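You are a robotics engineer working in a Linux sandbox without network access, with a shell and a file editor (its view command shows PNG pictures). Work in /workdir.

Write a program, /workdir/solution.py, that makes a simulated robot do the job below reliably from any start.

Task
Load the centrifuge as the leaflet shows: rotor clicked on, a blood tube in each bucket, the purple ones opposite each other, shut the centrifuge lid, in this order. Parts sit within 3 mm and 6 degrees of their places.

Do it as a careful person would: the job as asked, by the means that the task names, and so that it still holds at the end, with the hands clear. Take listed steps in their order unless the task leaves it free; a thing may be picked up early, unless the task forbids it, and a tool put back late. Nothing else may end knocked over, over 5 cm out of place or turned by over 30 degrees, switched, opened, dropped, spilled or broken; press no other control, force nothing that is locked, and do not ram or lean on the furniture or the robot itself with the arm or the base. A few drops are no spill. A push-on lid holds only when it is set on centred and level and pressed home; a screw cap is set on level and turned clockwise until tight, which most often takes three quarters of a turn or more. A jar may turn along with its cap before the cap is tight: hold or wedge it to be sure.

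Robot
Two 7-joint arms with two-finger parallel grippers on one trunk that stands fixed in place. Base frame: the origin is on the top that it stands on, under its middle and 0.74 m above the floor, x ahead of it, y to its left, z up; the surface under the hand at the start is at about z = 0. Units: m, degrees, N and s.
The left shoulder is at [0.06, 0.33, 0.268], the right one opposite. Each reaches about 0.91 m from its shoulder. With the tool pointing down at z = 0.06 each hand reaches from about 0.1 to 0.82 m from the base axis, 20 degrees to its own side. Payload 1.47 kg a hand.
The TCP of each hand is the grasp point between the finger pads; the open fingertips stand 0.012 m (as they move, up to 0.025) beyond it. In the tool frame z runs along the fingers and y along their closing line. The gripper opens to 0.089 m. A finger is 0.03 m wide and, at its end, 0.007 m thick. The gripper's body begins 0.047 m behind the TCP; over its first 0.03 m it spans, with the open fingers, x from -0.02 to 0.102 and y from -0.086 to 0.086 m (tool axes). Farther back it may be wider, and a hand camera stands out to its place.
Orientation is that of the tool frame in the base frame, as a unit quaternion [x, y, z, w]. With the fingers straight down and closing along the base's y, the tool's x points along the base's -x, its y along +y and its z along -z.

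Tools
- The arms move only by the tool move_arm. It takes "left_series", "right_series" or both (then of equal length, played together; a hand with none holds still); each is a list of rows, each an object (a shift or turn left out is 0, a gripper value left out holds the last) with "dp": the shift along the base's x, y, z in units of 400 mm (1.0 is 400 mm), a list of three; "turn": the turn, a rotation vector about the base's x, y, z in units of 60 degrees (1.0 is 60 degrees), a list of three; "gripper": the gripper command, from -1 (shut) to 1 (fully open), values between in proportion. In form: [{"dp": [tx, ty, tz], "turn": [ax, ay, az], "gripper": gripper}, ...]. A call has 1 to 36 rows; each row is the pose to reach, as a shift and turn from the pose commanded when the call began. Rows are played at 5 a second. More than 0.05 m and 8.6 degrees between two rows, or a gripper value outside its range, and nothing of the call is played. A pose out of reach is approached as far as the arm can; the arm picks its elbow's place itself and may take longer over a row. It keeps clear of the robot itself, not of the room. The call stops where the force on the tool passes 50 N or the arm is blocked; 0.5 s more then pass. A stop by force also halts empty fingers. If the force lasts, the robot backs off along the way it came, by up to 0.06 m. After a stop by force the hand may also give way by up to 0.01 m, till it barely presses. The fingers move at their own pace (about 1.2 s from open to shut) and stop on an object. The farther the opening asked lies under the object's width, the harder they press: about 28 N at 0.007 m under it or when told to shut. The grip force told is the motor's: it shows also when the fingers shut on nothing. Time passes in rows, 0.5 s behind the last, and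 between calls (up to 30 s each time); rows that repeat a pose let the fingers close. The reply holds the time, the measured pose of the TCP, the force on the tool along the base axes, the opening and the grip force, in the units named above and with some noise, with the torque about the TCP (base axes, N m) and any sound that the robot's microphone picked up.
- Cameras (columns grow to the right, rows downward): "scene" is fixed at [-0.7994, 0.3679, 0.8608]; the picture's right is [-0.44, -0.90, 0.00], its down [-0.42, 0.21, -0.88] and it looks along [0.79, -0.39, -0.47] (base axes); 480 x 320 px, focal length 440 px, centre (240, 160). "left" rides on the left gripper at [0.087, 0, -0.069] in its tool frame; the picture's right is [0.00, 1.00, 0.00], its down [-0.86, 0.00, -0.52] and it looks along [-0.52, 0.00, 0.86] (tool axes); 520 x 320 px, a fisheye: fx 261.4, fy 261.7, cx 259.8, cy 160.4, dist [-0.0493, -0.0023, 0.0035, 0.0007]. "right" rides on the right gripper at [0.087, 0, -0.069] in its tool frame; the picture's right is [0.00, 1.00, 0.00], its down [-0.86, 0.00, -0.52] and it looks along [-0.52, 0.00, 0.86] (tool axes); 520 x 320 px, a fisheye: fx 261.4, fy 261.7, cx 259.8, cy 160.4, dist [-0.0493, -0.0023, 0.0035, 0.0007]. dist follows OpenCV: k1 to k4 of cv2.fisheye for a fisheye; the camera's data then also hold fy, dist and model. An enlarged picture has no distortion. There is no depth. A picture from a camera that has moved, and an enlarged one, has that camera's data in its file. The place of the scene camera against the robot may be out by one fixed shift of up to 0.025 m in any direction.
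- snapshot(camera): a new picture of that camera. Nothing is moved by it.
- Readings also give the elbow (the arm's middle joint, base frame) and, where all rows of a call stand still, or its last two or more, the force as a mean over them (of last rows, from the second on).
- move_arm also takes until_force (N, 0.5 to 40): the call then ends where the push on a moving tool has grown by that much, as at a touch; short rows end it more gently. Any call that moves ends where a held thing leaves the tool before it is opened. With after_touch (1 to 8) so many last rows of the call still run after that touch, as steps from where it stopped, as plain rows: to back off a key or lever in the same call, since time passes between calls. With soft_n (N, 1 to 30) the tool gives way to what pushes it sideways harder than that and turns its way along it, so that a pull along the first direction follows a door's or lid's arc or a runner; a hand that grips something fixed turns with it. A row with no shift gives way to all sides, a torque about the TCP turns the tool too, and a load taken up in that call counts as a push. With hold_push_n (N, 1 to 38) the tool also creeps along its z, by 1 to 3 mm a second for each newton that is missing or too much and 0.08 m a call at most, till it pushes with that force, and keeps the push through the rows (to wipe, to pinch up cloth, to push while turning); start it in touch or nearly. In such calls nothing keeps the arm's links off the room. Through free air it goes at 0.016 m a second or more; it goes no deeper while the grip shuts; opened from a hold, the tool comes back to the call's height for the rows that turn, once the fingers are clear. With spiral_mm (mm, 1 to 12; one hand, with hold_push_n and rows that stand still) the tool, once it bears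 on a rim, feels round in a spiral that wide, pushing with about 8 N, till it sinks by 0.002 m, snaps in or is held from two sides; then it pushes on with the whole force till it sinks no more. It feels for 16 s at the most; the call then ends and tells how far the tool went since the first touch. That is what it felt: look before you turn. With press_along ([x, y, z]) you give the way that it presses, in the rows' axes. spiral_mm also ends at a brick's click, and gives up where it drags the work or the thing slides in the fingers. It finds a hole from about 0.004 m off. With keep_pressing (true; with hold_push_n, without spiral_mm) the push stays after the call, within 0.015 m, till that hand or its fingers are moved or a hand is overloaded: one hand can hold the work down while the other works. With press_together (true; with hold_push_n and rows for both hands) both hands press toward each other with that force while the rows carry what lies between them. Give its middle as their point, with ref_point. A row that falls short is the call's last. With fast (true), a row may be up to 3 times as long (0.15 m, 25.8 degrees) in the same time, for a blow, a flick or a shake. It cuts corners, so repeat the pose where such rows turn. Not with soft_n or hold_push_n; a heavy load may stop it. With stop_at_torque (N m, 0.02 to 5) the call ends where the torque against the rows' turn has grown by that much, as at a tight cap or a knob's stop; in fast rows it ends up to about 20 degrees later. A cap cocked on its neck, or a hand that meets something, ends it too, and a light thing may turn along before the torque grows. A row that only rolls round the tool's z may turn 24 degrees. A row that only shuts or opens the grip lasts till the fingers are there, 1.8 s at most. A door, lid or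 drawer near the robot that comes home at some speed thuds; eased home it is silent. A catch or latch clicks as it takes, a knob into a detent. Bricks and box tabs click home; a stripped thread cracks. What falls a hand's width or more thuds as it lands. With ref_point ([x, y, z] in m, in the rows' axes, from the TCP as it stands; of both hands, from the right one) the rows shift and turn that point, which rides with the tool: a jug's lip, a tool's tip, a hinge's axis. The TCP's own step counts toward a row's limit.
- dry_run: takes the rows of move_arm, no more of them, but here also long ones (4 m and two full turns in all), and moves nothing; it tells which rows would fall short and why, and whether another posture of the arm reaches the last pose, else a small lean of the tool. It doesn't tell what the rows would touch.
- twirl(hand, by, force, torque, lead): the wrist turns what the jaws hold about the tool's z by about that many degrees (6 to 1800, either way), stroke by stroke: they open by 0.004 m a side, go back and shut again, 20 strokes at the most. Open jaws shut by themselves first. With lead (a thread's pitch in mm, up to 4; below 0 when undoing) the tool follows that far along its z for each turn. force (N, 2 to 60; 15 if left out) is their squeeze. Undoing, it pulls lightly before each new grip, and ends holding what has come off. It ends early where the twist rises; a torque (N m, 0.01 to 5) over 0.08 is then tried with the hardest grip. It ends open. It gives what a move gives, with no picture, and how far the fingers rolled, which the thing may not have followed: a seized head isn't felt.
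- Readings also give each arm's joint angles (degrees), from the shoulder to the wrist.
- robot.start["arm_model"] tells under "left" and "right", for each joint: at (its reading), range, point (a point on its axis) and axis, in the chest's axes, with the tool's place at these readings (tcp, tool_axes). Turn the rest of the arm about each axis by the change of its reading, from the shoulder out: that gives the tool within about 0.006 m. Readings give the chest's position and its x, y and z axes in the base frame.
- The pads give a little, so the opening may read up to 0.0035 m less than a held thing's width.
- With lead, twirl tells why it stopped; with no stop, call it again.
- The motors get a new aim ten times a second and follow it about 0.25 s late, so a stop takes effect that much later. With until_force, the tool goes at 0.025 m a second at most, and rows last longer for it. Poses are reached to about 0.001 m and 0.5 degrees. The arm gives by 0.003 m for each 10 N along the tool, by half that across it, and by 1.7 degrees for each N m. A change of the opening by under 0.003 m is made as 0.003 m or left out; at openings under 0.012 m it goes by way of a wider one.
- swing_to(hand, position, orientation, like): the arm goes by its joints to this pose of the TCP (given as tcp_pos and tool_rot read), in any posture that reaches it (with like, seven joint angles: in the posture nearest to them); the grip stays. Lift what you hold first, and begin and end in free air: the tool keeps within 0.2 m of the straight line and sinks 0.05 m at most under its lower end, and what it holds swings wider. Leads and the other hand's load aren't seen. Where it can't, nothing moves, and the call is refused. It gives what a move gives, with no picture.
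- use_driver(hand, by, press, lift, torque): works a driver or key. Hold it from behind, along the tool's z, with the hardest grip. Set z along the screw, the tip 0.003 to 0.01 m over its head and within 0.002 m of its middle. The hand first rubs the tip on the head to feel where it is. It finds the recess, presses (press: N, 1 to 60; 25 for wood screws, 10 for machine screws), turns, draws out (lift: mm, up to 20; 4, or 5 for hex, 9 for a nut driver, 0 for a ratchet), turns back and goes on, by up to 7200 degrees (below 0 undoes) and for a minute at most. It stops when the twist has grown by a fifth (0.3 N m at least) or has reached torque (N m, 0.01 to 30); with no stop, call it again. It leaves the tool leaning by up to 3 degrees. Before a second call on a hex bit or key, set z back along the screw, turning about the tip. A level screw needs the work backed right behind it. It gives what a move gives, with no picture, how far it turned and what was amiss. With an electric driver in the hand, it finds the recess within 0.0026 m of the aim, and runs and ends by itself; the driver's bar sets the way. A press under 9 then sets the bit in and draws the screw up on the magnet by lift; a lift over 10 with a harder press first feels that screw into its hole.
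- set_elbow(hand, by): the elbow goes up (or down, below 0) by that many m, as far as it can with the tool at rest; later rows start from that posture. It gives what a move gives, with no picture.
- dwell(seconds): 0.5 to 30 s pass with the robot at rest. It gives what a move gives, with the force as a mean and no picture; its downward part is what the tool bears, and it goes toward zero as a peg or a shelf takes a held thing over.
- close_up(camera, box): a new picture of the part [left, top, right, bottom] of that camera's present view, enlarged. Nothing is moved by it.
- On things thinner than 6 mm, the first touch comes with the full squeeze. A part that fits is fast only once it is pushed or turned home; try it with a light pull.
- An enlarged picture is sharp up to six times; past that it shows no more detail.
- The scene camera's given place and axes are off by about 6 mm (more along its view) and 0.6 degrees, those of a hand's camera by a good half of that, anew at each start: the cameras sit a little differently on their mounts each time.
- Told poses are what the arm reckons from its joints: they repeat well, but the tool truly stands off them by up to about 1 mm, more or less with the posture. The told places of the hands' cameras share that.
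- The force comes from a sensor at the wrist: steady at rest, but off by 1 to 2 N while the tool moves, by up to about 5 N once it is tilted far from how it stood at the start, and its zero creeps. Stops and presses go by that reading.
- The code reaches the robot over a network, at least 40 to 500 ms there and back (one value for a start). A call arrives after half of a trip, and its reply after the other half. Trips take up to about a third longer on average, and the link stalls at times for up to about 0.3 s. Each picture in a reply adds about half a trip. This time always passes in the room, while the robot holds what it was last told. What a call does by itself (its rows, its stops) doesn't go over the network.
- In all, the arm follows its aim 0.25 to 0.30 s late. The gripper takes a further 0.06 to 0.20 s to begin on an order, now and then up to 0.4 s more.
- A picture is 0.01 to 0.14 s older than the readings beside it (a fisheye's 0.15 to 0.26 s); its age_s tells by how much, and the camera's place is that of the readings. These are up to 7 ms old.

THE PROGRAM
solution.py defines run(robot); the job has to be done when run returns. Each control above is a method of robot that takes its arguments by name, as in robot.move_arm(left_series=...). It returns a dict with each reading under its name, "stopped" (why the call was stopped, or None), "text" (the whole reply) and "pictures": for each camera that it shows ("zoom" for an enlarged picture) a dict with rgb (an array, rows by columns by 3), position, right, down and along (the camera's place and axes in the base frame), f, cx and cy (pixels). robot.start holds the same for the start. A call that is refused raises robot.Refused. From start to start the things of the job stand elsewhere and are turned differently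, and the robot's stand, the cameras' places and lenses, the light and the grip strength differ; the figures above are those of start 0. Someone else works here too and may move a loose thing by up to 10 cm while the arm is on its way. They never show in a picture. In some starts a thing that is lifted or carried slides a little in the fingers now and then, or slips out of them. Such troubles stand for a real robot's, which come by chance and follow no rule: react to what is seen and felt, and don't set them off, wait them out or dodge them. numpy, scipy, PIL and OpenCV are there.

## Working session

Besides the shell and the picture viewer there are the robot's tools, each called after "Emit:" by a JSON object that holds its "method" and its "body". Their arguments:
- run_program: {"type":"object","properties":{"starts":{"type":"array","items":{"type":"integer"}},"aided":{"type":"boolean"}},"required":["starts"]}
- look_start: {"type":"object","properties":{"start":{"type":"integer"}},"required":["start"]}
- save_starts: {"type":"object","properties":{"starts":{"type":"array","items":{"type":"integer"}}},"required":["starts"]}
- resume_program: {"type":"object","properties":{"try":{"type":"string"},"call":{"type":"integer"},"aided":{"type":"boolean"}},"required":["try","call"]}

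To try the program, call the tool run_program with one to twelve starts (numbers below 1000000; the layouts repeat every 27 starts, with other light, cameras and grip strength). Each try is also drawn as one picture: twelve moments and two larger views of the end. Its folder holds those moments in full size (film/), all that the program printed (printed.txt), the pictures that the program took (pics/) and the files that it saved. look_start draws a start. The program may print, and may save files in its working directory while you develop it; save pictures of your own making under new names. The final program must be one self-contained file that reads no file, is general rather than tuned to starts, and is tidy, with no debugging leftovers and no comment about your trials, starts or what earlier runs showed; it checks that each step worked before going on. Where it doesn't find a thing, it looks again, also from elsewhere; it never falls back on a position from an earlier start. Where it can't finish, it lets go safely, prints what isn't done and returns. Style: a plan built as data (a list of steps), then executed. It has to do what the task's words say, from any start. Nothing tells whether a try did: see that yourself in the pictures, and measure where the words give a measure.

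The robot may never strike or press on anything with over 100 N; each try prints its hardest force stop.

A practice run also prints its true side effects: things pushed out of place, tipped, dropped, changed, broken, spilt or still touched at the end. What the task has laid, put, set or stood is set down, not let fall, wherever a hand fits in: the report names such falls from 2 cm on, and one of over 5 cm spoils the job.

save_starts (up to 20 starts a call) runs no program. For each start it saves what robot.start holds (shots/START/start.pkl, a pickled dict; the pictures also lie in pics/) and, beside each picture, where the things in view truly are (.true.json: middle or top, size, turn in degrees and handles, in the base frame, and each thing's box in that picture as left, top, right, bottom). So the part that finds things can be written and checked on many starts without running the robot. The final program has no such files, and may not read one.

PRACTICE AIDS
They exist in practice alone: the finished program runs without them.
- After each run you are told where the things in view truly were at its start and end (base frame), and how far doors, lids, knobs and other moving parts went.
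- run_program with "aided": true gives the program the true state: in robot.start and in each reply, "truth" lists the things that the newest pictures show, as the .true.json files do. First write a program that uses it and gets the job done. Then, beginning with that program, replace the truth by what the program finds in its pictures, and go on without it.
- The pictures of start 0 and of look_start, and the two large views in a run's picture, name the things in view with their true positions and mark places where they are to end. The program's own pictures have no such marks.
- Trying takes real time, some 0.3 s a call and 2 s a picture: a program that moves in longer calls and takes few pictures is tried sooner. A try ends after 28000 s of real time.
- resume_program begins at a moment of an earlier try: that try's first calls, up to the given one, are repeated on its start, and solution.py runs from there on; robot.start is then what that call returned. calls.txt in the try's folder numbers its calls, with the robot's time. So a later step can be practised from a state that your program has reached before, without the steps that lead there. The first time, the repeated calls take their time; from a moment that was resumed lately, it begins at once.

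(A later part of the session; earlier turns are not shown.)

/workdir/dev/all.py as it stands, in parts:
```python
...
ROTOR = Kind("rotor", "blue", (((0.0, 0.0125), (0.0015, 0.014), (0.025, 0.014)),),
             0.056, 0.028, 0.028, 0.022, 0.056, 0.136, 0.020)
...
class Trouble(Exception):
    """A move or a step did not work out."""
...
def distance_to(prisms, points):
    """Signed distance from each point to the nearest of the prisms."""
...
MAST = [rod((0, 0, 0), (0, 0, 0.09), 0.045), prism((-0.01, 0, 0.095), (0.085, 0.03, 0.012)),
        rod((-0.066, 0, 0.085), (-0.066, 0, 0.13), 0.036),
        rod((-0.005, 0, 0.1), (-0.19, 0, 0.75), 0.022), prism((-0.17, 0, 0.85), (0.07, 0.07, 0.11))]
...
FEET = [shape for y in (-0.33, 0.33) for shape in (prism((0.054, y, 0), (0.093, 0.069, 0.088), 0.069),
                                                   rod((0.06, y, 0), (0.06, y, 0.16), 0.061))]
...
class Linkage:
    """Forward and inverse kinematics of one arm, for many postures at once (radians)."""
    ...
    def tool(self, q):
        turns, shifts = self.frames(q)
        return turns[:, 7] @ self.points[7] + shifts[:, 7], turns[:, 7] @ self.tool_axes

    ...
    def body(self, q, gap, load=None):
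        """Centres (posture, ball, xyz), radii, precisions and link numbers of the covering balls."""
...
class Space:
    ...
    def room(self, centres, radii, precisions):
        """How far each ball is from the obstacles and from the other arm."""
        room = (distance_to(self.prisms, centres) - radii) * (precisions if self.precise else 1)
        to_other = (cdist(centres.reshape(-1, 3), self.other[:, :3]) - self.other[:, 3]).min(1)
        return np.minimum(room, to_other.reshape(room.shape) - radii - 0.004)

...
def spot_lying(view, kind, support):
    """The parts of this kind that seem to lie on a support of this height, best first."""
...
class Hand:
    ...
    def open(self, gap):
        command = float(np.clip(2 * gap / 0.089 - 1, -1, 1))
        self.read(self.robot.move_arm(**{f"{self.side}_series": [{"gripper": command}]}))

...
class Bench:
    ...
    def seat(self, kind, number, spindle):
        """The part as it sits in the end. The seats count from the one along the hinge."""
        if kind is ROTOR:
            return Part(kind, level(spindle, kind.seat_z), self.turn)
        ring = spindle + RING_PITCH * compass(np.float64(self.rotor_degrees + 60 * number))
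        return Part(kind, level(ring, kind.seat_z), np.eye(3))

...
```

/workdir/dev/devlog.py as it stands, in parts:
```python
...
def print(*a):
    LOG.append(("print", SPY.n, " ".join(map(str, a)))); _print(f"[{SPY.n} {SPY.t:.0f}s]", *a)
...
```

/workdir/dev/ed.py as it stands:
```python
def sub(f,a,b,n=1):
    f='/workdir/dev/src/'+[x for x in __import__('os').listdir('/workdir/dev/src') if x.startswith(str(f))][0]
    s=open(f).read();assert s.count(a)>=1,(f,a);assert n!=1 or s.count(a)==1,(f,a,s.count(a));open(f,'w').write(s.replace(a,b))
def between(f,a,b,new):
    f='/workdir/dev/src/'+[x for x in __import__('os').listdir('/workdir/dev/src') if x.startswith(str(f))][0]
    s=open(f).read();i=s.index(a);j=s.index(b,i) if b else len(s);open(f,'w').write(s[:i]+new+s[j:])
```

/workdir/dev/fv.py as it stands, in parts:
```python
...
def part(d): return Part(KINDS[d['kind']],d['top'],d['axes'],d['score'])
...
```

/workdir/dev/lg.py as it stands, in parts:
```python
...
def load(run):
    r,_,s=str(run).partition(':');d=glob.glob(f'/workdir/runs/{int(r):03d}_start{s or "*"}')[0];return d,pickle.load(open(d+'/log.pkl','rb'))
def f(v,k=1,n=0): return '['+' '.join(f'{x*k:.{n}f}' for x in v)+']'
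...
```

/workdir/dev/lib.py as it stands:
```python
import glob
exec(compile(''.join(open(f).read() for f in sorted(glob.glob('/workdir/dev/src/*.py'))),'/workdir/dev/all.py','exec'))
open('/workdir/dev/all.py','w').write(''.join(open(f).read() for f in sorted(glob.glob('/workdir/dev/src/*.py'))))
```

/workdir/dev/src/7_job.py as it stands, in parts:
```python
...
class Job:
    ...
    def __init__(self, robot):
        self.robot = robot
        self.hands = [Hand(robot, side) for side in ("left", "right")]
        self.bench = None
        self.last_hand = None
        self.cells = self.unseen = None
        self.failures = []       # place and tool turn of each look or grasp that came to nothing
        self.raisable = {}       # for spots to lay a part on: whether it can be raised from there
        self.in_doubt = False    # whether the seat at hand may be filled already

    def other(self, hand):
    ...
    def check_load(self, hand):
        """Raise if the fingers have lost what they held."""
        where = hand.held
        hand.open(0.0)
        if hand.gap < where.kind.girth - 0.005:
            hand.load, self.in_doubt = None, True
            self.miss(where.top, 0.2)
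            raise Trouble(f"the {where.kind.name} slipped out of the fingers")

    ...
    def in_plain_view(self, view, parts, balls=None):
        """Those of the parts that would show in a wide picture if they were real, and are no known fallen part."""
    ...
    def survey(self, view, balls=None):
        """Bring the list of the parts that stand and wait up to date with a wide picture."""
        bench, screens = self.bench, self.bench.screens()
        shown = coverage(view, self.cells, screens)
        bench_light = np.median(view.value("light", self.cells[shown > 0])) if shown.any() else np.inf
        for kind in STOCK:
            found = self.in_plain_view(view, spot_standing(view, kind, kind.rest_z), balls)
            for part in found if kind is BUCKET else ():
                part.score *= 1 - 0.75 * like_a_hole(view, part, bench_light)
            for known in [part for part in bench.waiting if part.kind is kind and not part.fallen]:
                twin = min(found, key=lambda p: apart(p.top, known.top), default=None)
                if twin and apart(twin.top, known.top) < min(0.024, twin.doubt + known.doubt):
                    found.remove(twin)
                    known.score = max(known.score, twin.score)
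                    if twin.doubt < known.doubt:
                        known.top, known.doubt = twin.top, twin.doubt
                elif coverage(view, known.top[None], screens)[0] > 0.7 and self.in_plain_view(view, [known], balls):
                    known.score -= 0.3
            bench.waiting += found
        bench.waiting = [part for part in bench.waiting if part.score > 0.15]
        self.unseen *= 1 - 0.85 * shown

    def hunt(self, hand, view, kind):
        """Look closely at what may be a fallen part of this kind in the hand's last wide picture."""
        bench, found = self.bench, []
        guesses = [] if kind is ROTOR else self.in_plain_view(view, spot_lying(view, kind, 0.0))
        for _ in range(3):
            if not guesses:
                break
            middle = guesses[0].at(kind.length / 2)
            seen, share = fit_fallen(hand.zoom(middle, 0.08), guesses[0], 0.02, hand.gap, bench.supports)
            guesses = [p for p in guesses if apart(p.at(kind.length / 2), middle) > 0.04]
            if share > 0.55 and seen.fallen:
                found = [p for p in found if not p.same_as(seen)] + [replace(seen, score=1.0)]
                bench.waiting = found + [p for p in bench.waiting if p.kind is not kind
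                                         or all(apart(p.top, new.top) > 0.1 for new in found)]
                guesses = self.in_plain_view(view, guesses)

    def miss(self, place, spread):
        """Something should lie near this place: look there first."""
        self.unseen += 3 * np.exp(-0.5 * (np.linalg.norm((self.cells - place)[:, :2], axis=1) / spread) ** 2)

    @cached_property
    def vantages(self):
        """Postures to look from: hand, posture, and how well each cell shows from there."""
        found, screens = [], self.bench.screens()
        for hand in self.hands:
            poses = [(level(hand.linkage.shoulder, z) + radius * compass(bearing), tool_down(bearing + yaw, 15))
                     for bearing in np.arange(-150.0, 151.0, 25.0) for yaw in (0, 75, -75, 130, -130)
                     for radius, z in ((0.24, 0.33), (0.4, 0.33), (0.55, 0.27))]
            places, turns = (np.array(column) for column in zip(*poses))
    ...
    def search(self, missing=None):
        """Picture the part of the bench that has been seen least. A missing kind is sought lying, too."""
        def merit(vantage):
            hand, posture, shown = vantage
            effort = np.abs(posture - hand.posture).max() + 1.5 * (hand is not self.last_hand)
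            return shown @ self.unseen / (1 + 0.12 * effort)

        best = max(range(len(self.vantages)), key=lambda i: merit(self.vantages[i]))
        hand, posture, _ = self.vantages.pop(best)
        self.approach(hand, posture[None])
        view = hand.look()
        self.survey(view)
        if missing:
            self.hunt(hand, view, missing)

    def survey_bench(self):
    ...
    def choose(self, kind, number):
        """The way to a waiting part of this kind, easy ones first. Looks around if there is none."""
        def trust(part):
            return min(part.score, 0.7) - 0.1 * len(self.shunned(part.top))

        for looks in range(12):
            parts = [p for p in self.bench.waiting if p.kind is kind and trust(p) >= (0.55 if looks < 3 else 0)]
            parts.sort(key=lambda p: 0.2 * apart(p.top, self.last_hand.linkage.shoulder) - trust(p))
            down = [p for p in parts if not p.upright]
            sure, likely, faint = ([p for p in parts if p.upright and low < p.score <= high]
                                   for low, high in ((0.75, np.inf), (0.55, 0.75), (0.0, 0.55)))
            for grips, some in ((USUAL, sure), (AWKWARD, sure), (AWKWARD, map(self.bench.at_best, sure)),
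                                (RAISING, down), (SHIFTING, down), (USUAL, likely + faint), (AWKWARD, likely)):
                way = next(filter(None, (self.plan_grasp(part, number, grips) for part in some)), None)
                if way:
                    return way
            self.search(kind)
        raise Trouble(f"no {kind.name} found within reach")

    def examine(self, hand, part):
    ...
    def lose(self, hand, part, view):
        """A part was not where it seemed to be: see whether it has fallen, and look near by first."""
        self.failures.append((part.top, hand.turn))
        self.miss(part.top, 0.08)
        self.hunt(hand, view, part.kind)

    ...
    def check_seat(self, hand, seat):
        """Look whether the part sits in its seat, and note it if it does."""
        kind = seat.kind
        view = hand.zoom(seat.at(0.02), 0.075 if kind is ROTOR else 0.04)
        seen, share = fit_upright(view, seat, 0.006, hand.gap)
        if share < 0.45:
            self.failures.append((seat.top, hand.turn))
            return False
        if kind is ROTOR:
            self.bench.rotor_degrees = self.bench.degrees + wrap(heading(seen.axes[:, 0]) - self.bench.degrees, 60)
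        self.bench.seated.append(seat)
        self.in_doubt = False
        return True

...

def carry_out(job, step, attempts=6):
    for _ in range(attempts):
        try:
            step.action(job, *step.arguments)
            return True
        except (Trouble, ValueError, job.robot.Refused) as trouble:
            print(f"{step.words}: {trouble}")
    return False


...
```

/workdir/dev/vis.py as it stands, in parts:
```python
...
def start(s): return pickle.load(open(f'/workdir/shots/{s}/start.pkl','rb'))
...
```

```bash
cd /workdir/dev; cat > t56.py <<'E'
"""for refused and accepted swing goals: nearest ball pairs between the two arms"""
import sys,glob
from lg import *
from lib import *
import vis
rows=[]
for d in sorted(glob.glob('/workdir/runs/02[7-9]_start*'))+sorted(glob.glob('/workdir/runs/03*_start*')):
    try: L=pickle.load(open(d+'/log.pkl','rb'))
    except Exception: continue
    st=vis.start(int(d.split('start')[1])%27);K={s:Linkage(st,s) for s in('left','right')}
    q={};g={};seen=set()
    for e in L:
        if e[0]=='call' and 'left_joint angles' in e[4]:
            for s in K: q[s]=np.radians(e[4][s+'_joint angles']);g[s]=e[4][s+'_finger_gap']
        if e[0] in('call','refused') and e[2]=='swing_to' and q:
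            s=e[3]['hand'];o='left' if s=='right' else 'right';goal=np.radians(e[3]['like'])
            key=tuple(goal.round(2))
            if e[0]=='refused' and key in seen: continue
            seen.add(key)
            c,r,_,l=K[s].body(goal[None],g[s]);c2,r2,_,l2=K[o].body(q[o][None],g[o])
            D=cdist(c[0],c2[0])-r[:,None]-r2
            i,j=np.unravel_index(D.argmin(),D.shape)
            keep=l>=2
            m=(distance_to(MAST,c[0])-r)[keep];ft=(distance_to(FEET,c[0])-r)[keep]
            rows.append((e[0],d[14:],e[1],s[0],D.min(),i,l[i],j,l2[j],m.min(),ft.min(),np.degrees(goal).round(),np.degrees(q[o]).round(),K[s].tool(goal[None])[0][0],e[4][:30] if e[0]=='refused' else ''))
pickle.dump(rows,open('/tmp/t56.pkl','wb'))
for x in rows:
    if x[0]=='refused' or x[4]<0.035: print(x[0][:3],*x[1:4],f'arm {x[4]*1000:.0f} ball {x[5]}/{x[6]} vs {x[7]}/{x[8]} mast {x[9]*1000:.0f} feet {x[10]*1000:.0f}',f(x[11]),f(x[12]),f(x[13],1000))
E
python3 t56.py | sort -k1,1 -k6,6n | cut -c1-190 | head -120
```

```text
cal 029_start10822 309 r arm 15 ball 45/7 vs 9/2 mast 45 feet 57 [106 12 0 97 -16 70 86] [83 -5 -19 44 1 130 -84] [-35 212 270]
cal 029_start10812 24 r arm 16 ball 40/7 vs 8/2 mast 46 feet 57 [106 12 0 97 -16 70 86] [91 -24 40 84 2 118 133] [-35 212 270]
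cal 031_start27012 24 r arm 18 ball 40/7 vs 8/2 mast 46 feet 57 [106 12 0 97 -16 70 86] [92 -24 40 84 2 118 133] [-35 212 270]
cal 031_start27026 24 r arm 18 ball 40/7 vs 8/2 mast 46 feet 57 [106 12 0 97 -16 70 86] [92 -25 40 84 2 118 133] [-35 212 270]
cal 029_start10821 206 r arm 19 ball 37/7 vs 6/1 mast 78 feet 14 [85 12 0 128 -62 16 82] [143 -37 49 92 1 108 -17] [104 228 135]
cal 029_start21621 214 r arm 19 ball 45/7 vs 4/1 mast 130 feet 14 [83 18 0 115 -0 32 91] [125 -24 40 84 1 118 -0] [127 248 135]
cal 029_start21621 250 r arm 19 ball 37/7 vs 6/1 mast 77 feet 15 [85 12 0 128 -62 16 82] [118 -39 49 91 3 109 157] [103 228 135]
cal 031_start27001 24 r arm 19 ball 40/7 vs 8/2 mast 46 feet 57 [106 12 0 97 -16 69 86] [92 -24 40 84 2 118 133] [-36 212 270]
cal 029_start10822 300 r arm 20 ball 36/7 vs 9/2 mast 168 feet 57 [81 12 0 97 -16 70 86] [-24 -39 20 84 -0 114 -83] [202 202 270]
cal 029_start10804 161 l arm 21 ball 59/7 vs 4/1 mast 125 feet 19 [78 43 0 70 4 72 39] [78 -35 37 73 1 132 31] [174 -299 135]
cal 029_start10821 200 r arm 21 ball 47/7 vs 5/1 mast 131 feet 16 [83 18 0 114 -0 32 91] [143 -37 49 92 1 108 -17] [130 250 135]
cal 031_start27018 140 l arm 22 ball 36/7 vs 6/1 mast 137 feet 30 [77 39 0 77 6 66 67] [90 -30 36 72 -4 133 109] [178 -292 135]
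cal 029_start10804 168 l arm 23 ball 36/7 vs 6/1 mast 140 feet 35 [77 38 0 80 7 64 81] [78 -35 37 73 1 132 31] [182 -293 135]
cal 031_start27004 188 l arm 23 ball 36/7 vs 6/1 mast 146 feet 40 [77 35 0 84 7 60 96] [72 -35 19 76 1 112 32] [181 -286 135]
cal 031_start27016 178 l arm 24 ball 36/7 vs 6/1 mast 155 feet 31 [80 24 0 105 5 36 76] [90 -37 49 92 1 108 46] [166 -280 135]
cal 031_start27016 187 l arm 24 ball 36/7 vs 7/1 mast 143 feet 48 [83 31 -7 86 8 63 116] [90 -37 49 92 1 108 46] [177 -272 163]
cal 027_start7203 466 r arm 25 ball 36/7 vs 6/1 mast 125 feet 43 [83 17 0 114 4 42 155] [105 -26 28 84 0 109 -140] [120 219 135]
cal 029_start10821 192 r arm 25 ball 52/7 vs 2/0 mast 102 feet 14 [85 15 0 122 -8 24 -164] [143 -37 49 92 1 108 -17] [118 239 135]
cal 029_start21621 201 r arm 26 ball 52/7 vs 2/0 mast 84 feet 15 [85 12 0 128 -32 15 -133] [125 -24 40 84 1 118 -0] [108 231 135]
cal 031_start27016 193 l arm 26 ball 45/7 vs 4/1 mast 153 feet 30 [75 33 2 88 9 49 138] [90 -37 49 92 1 108 46] [186 -317 148]
cal 031_start27004 175 l arm 27 ball 36/7 vs 7/1 mast 144 feet 57 [77 36 0 80 3 62 87] [72 -35 19 76 1 112 32] [193 -299 153]
cal 027_start7203 170 r arm 29 ball 36/7 vs 6/1 mast 123 feet 38 [82 16 0 116 8 37 152] [110 -32 24 63 3 111 -2] [123 225 135]
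cal 029_start10809 55 l arm 29 ball 51/7 vs 5/1 mast 148 feet 36 [76 35 0 85 7 54 -48] [104 -38 24 58 4 127 143] [198 -302 135]
cal 029_start10821 185 r arm 29 ball 54/7 vs 2/0 mast 164 feet 17 [78 22 0 108 24 42 -125] [143 -37 49 92 1 108 -17] [141 252 135]
cal 029_start10821 226 r arm 29 ball 36/7 vs 6/1 mast 133 feet 32 [82 16 0 120 6 25 117] [143 -37 49 92 1 108 -17] [131 241 135]
cal 029_start10823 509 l arm 29 ball 38/7 vs 2/0 mast 108 feet 18 [108 21 -29 114 24 31 153] [116 -37 49 92 1 108 -16] [148 -255 135]
cal 029_start21621 186 r arm 29 ball 52/7 vs 2/0 mast 116 feet 17 [83 16 0 120 12 25 155] [125 -24 40 84 1 118 -0] [125 244 135]
cal 029_start21621 262 r arm 29 ball 36/7 vs 6/1 mast 131 feet 30 [83 15 0 121 6 25 117] [118 -39 49 91 3 109 157] [128 240 135]
cal 031_start27016 171 l arm 29 ball 36/7 vs 7/1 mast 144 feet 45 [75 39 2 72 7 65 59] [90 -37 49 92 1 108 46] [188 -325 177]
cal 027_start7910 24 r arm 30 ball 40/7 vs 8/2 mast 46 feet 57 [106 12 0 97 -16 70 86] [99 -22 36 84 -1 118 136] [-35 212 270]
cal 029_start10823 215 l arm 30 ball 38/7 vs 2/0 mast 108 feet 18 [108 21 -29 114 24 31 153] [122 -37 42 70 2 124 -6] [149 -255 135]
cal 029_start10823 286 l arm 30 ball 38/7 vs 2/0 mast 108 feet 19 [108 21 -29 114 24 31 153] [121 -30 38 77 2 105 -16] [149 -255 135]
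cal 029_start10823 382 l arm 30 ball 38/7 vs 2/0 mast 108 feet 19 [108 21 -29 115 24 31 153] [120 -32 32 74 3 97 59] [149 -254 135]
cal 029_start10823 421 l arm 30 ball 38/7 vs 2/0 mast 109 feet 19 [108 21 -29 114 24 31 153] [128 -37 24 59 3 127 59] [149 -255 135]
cal 029_start10823 579 l arm 30 ball 38/7 vs 2/0 mast 108 feet 19 [108 21 -29 114 24 31 153] [127 -38 24 59 3 126 58] [149 -254 135]
cal 029_start10821 176 r arm 31 ball 52/7 vs 4/1 mast 161 feet 27 [83 19 -5 107 26 33 103] [143 -37 49 92 1 108 -17] [165 294 195]
cal 029_start10821 234 l arm 31 ball 7/1 vs 36/7 mast 78 feet 57 [82 -28 43 61 0 128 -17] [81 11 1 118 5 33 118] [-163 198 629]
cal 029_start21621 270 l arm 31 ball 7/1 vs 36/7 mast 85 feet 57 [78 -33 42 73 0 118 157] [77 11 6 118 2 32 120] [-168 159 601]
cal 031_start27016 197 l arm 31 ball 45/7 vs 6/1 mast 163 feet 43 [75 30 2 85 9 55 138] [90 -37 49 92 1 108 46] [189 -313 198]
cal 031_start54023 160 l arm 31 ball 36/7 vs 6/1 mast 160 feet 41 [79 26 0 97 -0 56 154] [110 -38 24 59 4 127 102] [166 -241 135]
cal 031_start54023 165 l arm 31 ball 36/7 vs 6/1 mast 160 feet 32 [79 22 0 106 10 42 139] [110 -38 24 59 4 127 102] [157 -255 135]
cal 027_start7203 620 r arm 32 ball 50/7 vs 7/1 mast 142 feet 47 [65 61 29 59 -18 30 2] [25 -29 45 84 -1 117 139] [165 481 135]
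cal 027_start7910 202 r arm 32 ball 37/7 vs 7/1 mast 66 feet 57 [80 16 28 92 -32 87 38] [152 -13 2 46 2 134 -41] [34 185 274]
cal 029_start10821 177 r arm 32 ball 36/7 vs 6/1 mast 158 feet 29 [79 20 0 111 25 38 113] [143 -37 49 92 1 108 -17] [139 251 135]
cal 029_start21621 180 r arm 32 ball 36/7 vs 6/1 mast 156 feet 30 [79 20 0 112 25 38 113] [125 -24 40 84 1 118 -0] [136 248 135]
cal 029_start21621 194 r arm 32 ball 51/7 vs 6/1 mast 167 feet 20 [77 22 0 108 24 43 -126] [125 -24 40 84 1 118 -0] [145 252 135]
cal 029_start21621 249 r arm 32 ball 45/7 vs 4/1 mast 118 feet 39 [85 12 -4 123 -69 24 87] [118 -39 49 91 3 109 157] [187 239 169]
cal 031_start27001 76 r arm 32 ball 36/7 vs 6/1 mast 97 feet 38 [86 12 0 124 13 27 150] [125 -22 -24 58 2 129 -42] [93 219 135]
cal 029_start10822 237 l arm 33 ball 40/7 vs 31/6 mast 34 feet 57 [-3 -37 45 70 9 143 -49] [68 3 7 111 -1 51 1] [67 113 562]
cal 031_start27016 211 l arm 33 ball 51/7 vs 6/1 mast 165 feet 44 [70 37 0 82 27 66 -73] [90 -37 49 92 1 108 46] [189 -283 135]
cal 031_start27026 251 r arm 33 ball 37/7 vs 7/1 mast 67 feet 57 [81 16 27 93 -31 86 38] [158 -12 3 46 3 134 133] [35 185 275]
cal 029_start21621 208 r arm 34 ball 40/7 vs 2/0 mast 125 feet 22 [82 14 0 124 27 21 -12] [125 -24 40 84 1 118 -0] [127 233 135]
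cal 029_start10823 81 l arm 35 ball 38/7 vs 2/0 mast 152 feet 24 [79 20 0 113 15 32 143] [123 -32 24 64 2 110 29] [154 -258 135]
ref 031_start27016 167 l arm 14 ball 36/7 vs 6/1 mast 135 feet 29 [78 39 0 78 6 65 75] [90 -37 49 92 1 108 46] [172 -296 135]
ref 031_start27016 185 l arm 14 ball 36/7 vs 6/1 mast 147 feet 29 [78 32 0 89 6 56 120] [90 -37 49 92 1 108 46] [168 -286 135]
ref 031_start27023 137 l arm 19 ball 36/7 vs 6/1 mast 148 feet 28 [78 32 0 88 7 61 75] [93 -37 49 91 1 108 53] [162 -267 135]
ref 031_start27004 176 l arm 20 ball 36/7 vs 6/1 mast 136 feet 29 [78 38 0 78 6 66 67] [72 -35 19 76 1 112 32] [176 -292 135]
ref 031_start27004 164 l arm 21 ball 36/7 vs 6/1 mast 148 feet 30 [78 32 0 89 6 55 128] [72 -35 19 76 1 112 32] [173 -285 135]
ref 031_start27016 198 l arm 21 ball 36/7 vs 7/1 mast 157 feet 38 [78 29 0 86 6 62 120] [90 -37 49 92 1 108 46] [172 -281 184]
ref 027_start7910 186 r arm 34 ball 37/7 vs 8/2 mast 24 feet 41 [91 59 52 64 -77 110 130] [122 -19 13 50 2 114 -37] [-59 269 157]
ref 027_start7910 182 r arm 38 ball 37/7 vs 8/2 mast 21 feet 59 [90 63 57 66 -86 104 128] [122 -19 13 50 2 114 -37] [-101 294 135]
ref 027_start7910 180 r arm 46 ball 40/7 vs 8/2 mast 17 feet 59 [86 58 75 63 -90 121 117] [122 -19 13 50 2 114 -37] [-89 266 269]
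ref 031_start27026 194 r arm 56 ball 37/7 vs 5/1 mast 30 feet 40 [106 49 0 59 -4 79 152] [-33 15 -18 69 1 96 85] [-99 302 135]
ref 031_start27026 197 r arm 57 ball 37/7 vs 7/1 mast 30 feet 58 [106 52 0 46 -4 89 152] [-33 15 -18 69 1 96 85] [-104 307 184]
ref 031_start27026 231 r arm 70 ball 37/7 vs 8/2 mast 20 feet 59 [90 62 57 67 -85 104 128] [141 -11 10 43 2 122 136] [-103 292 135]
ref 031_start27026 252 r arm 128 ball 32/6 vs 19/4 mast 136 feet 57 [78 -19 0 120 0 80 137] [158 -12 3 46 3 134 133] [141 41 330]
ref 027_start7910 203 r arm 132 ball 32/6 vs 19/4 mast 138 feet 57 [77 -19 0 120 0 80 137] [152 -13 2 46 2 134 -41] [143 41 330]
ref 029_start10822 423 r arm 332 ball 19/4 vs 38/7 mast 179 feet 58 [142 -51 0 97 0 134 0] [12 46 43 43 2 82 135] [4 -286 540]
ref 031_start27026 201 r arm 379 ball 38/7 vs 11/2 mast 46 feet 56 [106 -2 13 36 -50 133 114] [-33 15 -18 69 1 96 85] [106 -46 714]
```

```bash
cd /workdir/dev; cp -r src src_031; cat ed.py; cat > /tmp/e.py <<'E'
from ed import *
sub(2,"to_other.reshape(room.shape) - radii - 0.004)","to_other.reshape(room.shape) - radii - 0.012)")
sub(7,"""        self.in_doubt = False    # whether the seat at hand may be filled already
""","""        self.astray = set()      # the kinds of which a part may have fallen
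        self.in_doubt = False    # whether the seat at hand may be filled already
""")
sub(7,"""            self.miss(where.top, 0.2)
""","""            self.miss(where, 0.2)
""")
sub(7,'''"""Bring the list of the parts that stand and wait up to date with a wide picture."""
        bench, screens = self.bench, self.bench.screens()
''','''"""Bring the list of the parts that stand and wait up to date with a wide picture. Gives the new ones."""
        bench, screens, new = self.bench, self.bench.screens(), []
''')
sub(7,"""            bench.waiting += found
        bench.waiting = [part for part in bench.waiting if part.score > 0.15]
        self.unseen *= 1 - 0.85 * shown
""","""            new += found
        bench.waiting = [part for part in bench.waiting + new if part.score > 0.15]
        self.unseen *= 1 - 0.85 * shown
        return new
""")
sub(7,"""        guesses = [] if kind is ROTOR else self.in_plain_view(view, spot_lying(view, kind, 0.0))
""","""        guesses = self.in_plain_view(view, spot_lying(view, kind, 0.0)) if kind in self.astray - {ROTOR} else []
""")
between(7,"    def miss(self, place, spread):","    @cached_property",'''    def miss(self, part, spread):
        """A part has gone from its place: look near there first, and for one that lies, too."""
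        self.astray.add(part.kind)
        self.unseen += 3 * np.exp(-0.5 * (np.linalg.norm((self.cells - part.top)[:, :2], axis=1) / spread) ** 2)

''')
sub(7,'''"""Picture the part of the bench that has been seen least. A missing kind is sought lying, too."""''','''"""Picture the part of the bench that has been seen least, and hunt there for a missing kind."""''')
sub(7,"""        self.survey(view)
        if missing:
            self.hunt(hand, view, missing)
""","""        if not any(part.kind is missing and part.score > 0.9 for part in self.survey(view)):
            self.hunt(hand, view, missing)
""")
sub(7,"""        raise Trouble(f"no {kind.name} found within reach")
""","""        self.astray.add(kind)
        raise Trouble(f"no {kind.name} found within reach")
""")
sub(7,"""        self.miss(part.top, 0.08)
""","""        if part.score > 0.75:
            self.miss(part, 0.08)
""")
sub(7,"""            self.failures.append((seat.top, hand.turn))
            return False
""","""            self.failures.append((seat.top, hand.turn))
            self.astray.add(kind)
            return False
""")
sub(7,"attempts=6","attempts=10")
E
PYTHONPATH=. python3 /tmp/e.py; cat build.sh lib.py; grep -n "def miss" -A8 src/7_job.py
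```

```text
def sub(f,a,b,n=1):
    f='/workdir/dev/src/'+[x for x in __import__('os').listdir('/workdir/dev/src') if x.startswith(str(f))][0]
    s=open(f).read();assert s.count(a)>=1,(f,a);assert n!=1 or s.count(a)==1,(f,a,s.count(a));open(f,'w').write(s.replace(a,b))
def between(f,a,b,new):
    f='/workdir/dev/src/'+[x for x in __import__('os').listdir('/workdir/dev/src') if x.startswith(str(f))][0]
    s=open(f).read();i=s.index(a);j=s.index(b,i) if b else len(s);open(f,'w').write(s[:i]+new+s[j:])
#!/bin/bash
cd /workdir; cat dev/src/*.py > solution.py; [ "$1" = final ] || cat dev/devlog.py $2 >> solution.py; python3 -m py_compile solution.py && wc -l solution.py; rm -rf __pycache__
import glob
exec(compile(''.join(open(f).read() for f in sorted(glob.glob('/workdir/dev/src/*.py'))),'/workdir/dev/all.py','exec'))
open('/workdir/dev/all.py','w').write(''.join(open(f).read() for f in sorted(glob.glob('/workdir/dev/src/*.py'))))
205:    def miss(self, part, spread):
206-        """A part has gone from its place: look near there first, and for one that lies, too."""
207-        self.astray.add(part.kind)
208-        self.unseen += 3 * np.exp(-0.5 * (np.linalg.norm((self.cells - part.top)[:, :2], axis=1) / spread) ** 2)
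209-
210-    @cached_property
211-    def vantages(self):
212-        """Postures to look from: hand, posture, and how well each cell shows from there."""
213-        found, screens = [], self.bench.screens()
```

```bash
cd /workdir/dev; (python3 mock.py $(seq 0 2 26) > /tmp/ma.txt 2>&1 &); python3 mock.py $(seq 1 2 25) > /tmp/mb.txt 2>&1; sleep 45; cat /tmp/ma.txt /tmp/mb.txt | sort -n | cut -c1-520
```

```text
0 R12 L12 R1.8 | L3.8 R2.9 R3.2/-8 R1.2 R2.6/8 R2.8/-8 | R1.0 R0.8 R0.4 R0.2 R0.2 R0.2 | lid r 0.7 0 0 swings 74 3174 cpu 20
1 L0 R12 L3.4/18 | L3.8/8 L4.2/18 R4.1/-8 R0.7 R5.8/-20 <yaw -68 roll 0 off [0. 0.] lift 0.050 q [ 86.  22.   0. 122.  27.  20. 130.] room [0.055 0.012]> L12.8/-45 <yaw 105 roll 0 off [0. 0.] lift 0.050 q [  66.   17. -138.  165.   32.   75.    6.] room [0.02  0.033]> | R4.6/18 R1.8/18 R1.5/8 R0.6 R1.4/-8 R1.4/8 | lid l 3.0 -40 0 swings 91 3706 cpu 77
2 R12 L12 R1.8 | L4.4 R3.2 R5.1/-18 L3.6 L0.8 L3.1/8 | L0.7 L1.6/-8 L0.9/-8 L0.4 L0.5 L2.3/-18 | lid r 0.6 0 0 swings 79 3636 cpu 25
3 R12 L12 R1.8 | L4.0 R2.7 R3.7/8 R2.3 R1.2 R2.4 | R0.5 R2.5/-18 R1.0/8 R0.9/-8 R0.3 R1.6/-18 | lid r 0.6 0 0 swings 72 2955 cpu 25
4 R12 L12 R2.3 | R5.8/-30 R5.3/-18 R1.9 R1.2 L2.6 L9.0/-6 <yaw -22 roll 0 off [ 0.006 -0.002] lift 0.050 q [78. 45.  0. 77.  6. 62. 53.] room [0.027 0.009]> | L2.1/8 R2.0 R0.6 R0.4 R0.3 R0.3 | lid r 0.6 0 0 swings 70 3386 cpu 44
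5 R12 L12 R1.8 | L4.2 R2.6 R3.0/-8 R2.1 L5.0/-18 L2.4 | L0.9 L1.6/-8 L0.9/-8 L0.4 L0.3 L0.3 | lid r 0.7 0 0 swings 75 3537 cpu 27
6 R12 L12 R2.0 | R4.6/-30 R6.6/-18 R1.6 R2.1 L2.5 L3.1/8 | L1.7/8 L2.0/-18 L1.1/-8 L0.3 L1.1/8 L0.8/8 | lid r 0.7 0 0 swings 68 3087 cpu 26
7 R12 L12 R1.8 | R4.6/-30 L4.7/-8 R2.6 R2.2/8 L6.0/-18 L2.4 | L0.7 L1.6/-8 L0.9/-8 L0.3 L0.3 L0.3 | lid r 0.7 0 0 swings 75 3627 cpu 27
8 R12 L12 R1.8 | L4.4 R2.7 R3.0/8 R2.6/-8 R1.0 L4.2/8 | L0.8 L1.6/-8 L0.9/-8 L0.4 L0.3 L0.3 | lid r 0.5 0 0 swings 77 3377 cpu 25
9 R12 L12 R1.8 | L6.2/-8 R2.6 L4.6 L4.2/-8 L0.8 L3.7 | L0.8 L1.6/-8 L0.9/-8 L0.3 L0.2 L0.3 | lid r 0.9 0 0 swings 76 3789 cpu 24
10 R12 L0 R1.4 | R2.2/-8 R1.9 R2.0 R3.2 R0.8 R3.9/-18 | R1.1 R0.3 R0.3 R0.2 R0.2 R0.2 | lid r 0.7 -20 0 swings 69 2460 cpu 18
11 L0 R12 L3.9/-8 | L2.0/-18 L4.0/-18 R3.9/-8 R1.0 R0.6 R4.0/18 | R1.9/18 R1.8/18 R0.8/8 R0.8 R0.3 R1.7/-8 | lid l 3.0 -40 0 swings 67 2690 cpu 28
12 L0 R12 L3.4/18 | L5.1/-30 L4.1/-18 R4.1/-8 R1.0 R0.7 R3.6/8 | R1.9/18 R1.8/18 R0.8/8 R0.7 R0.3 R1.7/-18 | lid l 3.0 -40 0 swings 71 3340 cpu 32
13 R12 L12 R1.7 | R3.7/-18 R3.6 R1.6 R1.5 R0.8 R3.9/-18 | R0.5 R0.8 R0.5 R0.2 R0.2 R0.2 | lid r 0.8 0 0 swings 65 3008 cpu 17
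14 R12 L12 R1.8 | R3.3/-18 L6.4 R2.9 L2.9 L1.8/-8 L2.3 | L0.7 R1.6 R0.5 R0.3 R0.3 R0.2 | lid r 0.8 0 0 swings 86 3619 cpu 27
15 R12 L12 R2.0 | R8.0/-30 L6.9/-18 R2.8 L4.1 L1.2 L3.9/-18 | L1.0/-8 L1.6/-8 L0.9/-8 L0.4 L0.3 L0.3 | lid r 0.8 0 0 swings 75 3643 cpu 22
16 R12 L12 R1.8 | L4.6 R2.7 R2.9/8 R1.9 L3.2/-8 L11.3 <yaw 53 roll -15 off [0.006 0.008] lift 0.050 q [ 77.  51.   0.  65.  10.  76. 126.] room [0.034 0.006]> | L0.8 L1.6/-8 L1.0/-8 L0.3 L0.4 L0.3 | lid r 0.6 0 0 swings 73 3652 cpu 39
17 R12 L12 R1.8 | L6.5/-8 R2.7 R3.4/-8 R1.7 R2.8/-8 R3.7 | R0.3 R0.4 R0.5 R0.2 R0.2 R0.2 | lid r 0.7 0 0 swings 73 3375 cpu 24
18 R12 L12 R1.8 | R3.8/-18 L6.1/-8 R2.9 R1.3 L2.0 L6.3/-12 <yaw -22 roll 0 off [ 0.006 -0.002] lift 0.050 q [76. 47.  0. 73. 10. 68. 49.] room [0.039 0.018]> | L1.1 L1.6/-8 L0.9/-8 L0.3 L0.3 L0.3 | lid r 0.6 0 0 swings 74 3487 cpu 49
19 R12 L12 R1.8 | L3.8 R2.7 L4.7 L1.9 L4.5/-30 L2.7 | L0.8 L1.6/-8 L0.9/-8 L0.4 L0.3 L0.3 | lid r 0.9 0 0 swings 80 3664 cpu 25
20 R12 L12 R1.8 | L2.7 R2.6 R3.9/-8 R4.4/-8 R1.0 R5.1/-18 | R0.5 R0.8 R0.4 R0.3 R0.2 R0.2 | lid r 0.8 0 0 swings 69 3089 cpu 19
21 L12 R12 R1.3/8 | L3.3/-8 L2.2 L1.7 L0.7 L5.4/-18 L11.6/-28 <yaw -45 roll -13 off [ 0.004 -0.004] lift 0.050 q [ 61. -32.   0. 174.  -7.  69.  17.] room [0.023 0.013]> | L0.6 L0.8 L0.2 L0.2 L0.4 L0.4 | lid l 2.6 0 -15 swings 71 2688 cpu 40
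22 R12 L0 R2.1/-8 | R3.2/-18 R2.7 R2.9 R0.8 R0.8 R2.0 | R0.3 R0.3 R1.1 R0.3 R0.2 R0.9/8 | lid r 0.7 -20 0 swings 67 2133 cpu 15
23 R12 L12 R1.8 | R5.6/-30 R2.1 R1.0 R1.8/8 L2.0 L7.0/-20 <yaw 68 roll 0 off [0.002 0.006] lift 0.050 q [ 80.  27.   0. 113.  26.  25. 125.] room [0.057 0.015]> | L0.9 L1.6/-8 L0.8/-8 L0.3 L1.3/8 L0.3 | lid r 0.7 0 0 swings 70 3046 cpu 46
24 R12 L12 R1.8 | R1.7/8 R2.4 R1.0 R1.3 L6.1/-30 L2.6 | L0.7 L1.6/-8 L0.9/-8 L0.3 L0.3 L0.3 | lid r 0.6 0 0 swings 72 3228 cpu 26
25 R12 L12 R2.0 | L4.2 R2.7 R4.3/8 R4.3/-18 R0.9 R2.1 | R0.6 R0.9 R0.4 R0.2 R0.2 R0.2 | lid r 0.7 0 0 swings 73 3097 cpu 19
26 L0 R12 L3.8/-18 | L5.4/-30 L4.0/-18 R4.2/-8 R1.0 R0.7 R3.5/18 | R1.9/18 R1.7/18 R0.8/8 R0.8 R0.6 R1.7/8 | lid l 3.0 -40 0 swings 74 3100 cpu 32
```

```bash
cd /workdir; dev/build.sh dev
```

```text
2158 solution.py
```

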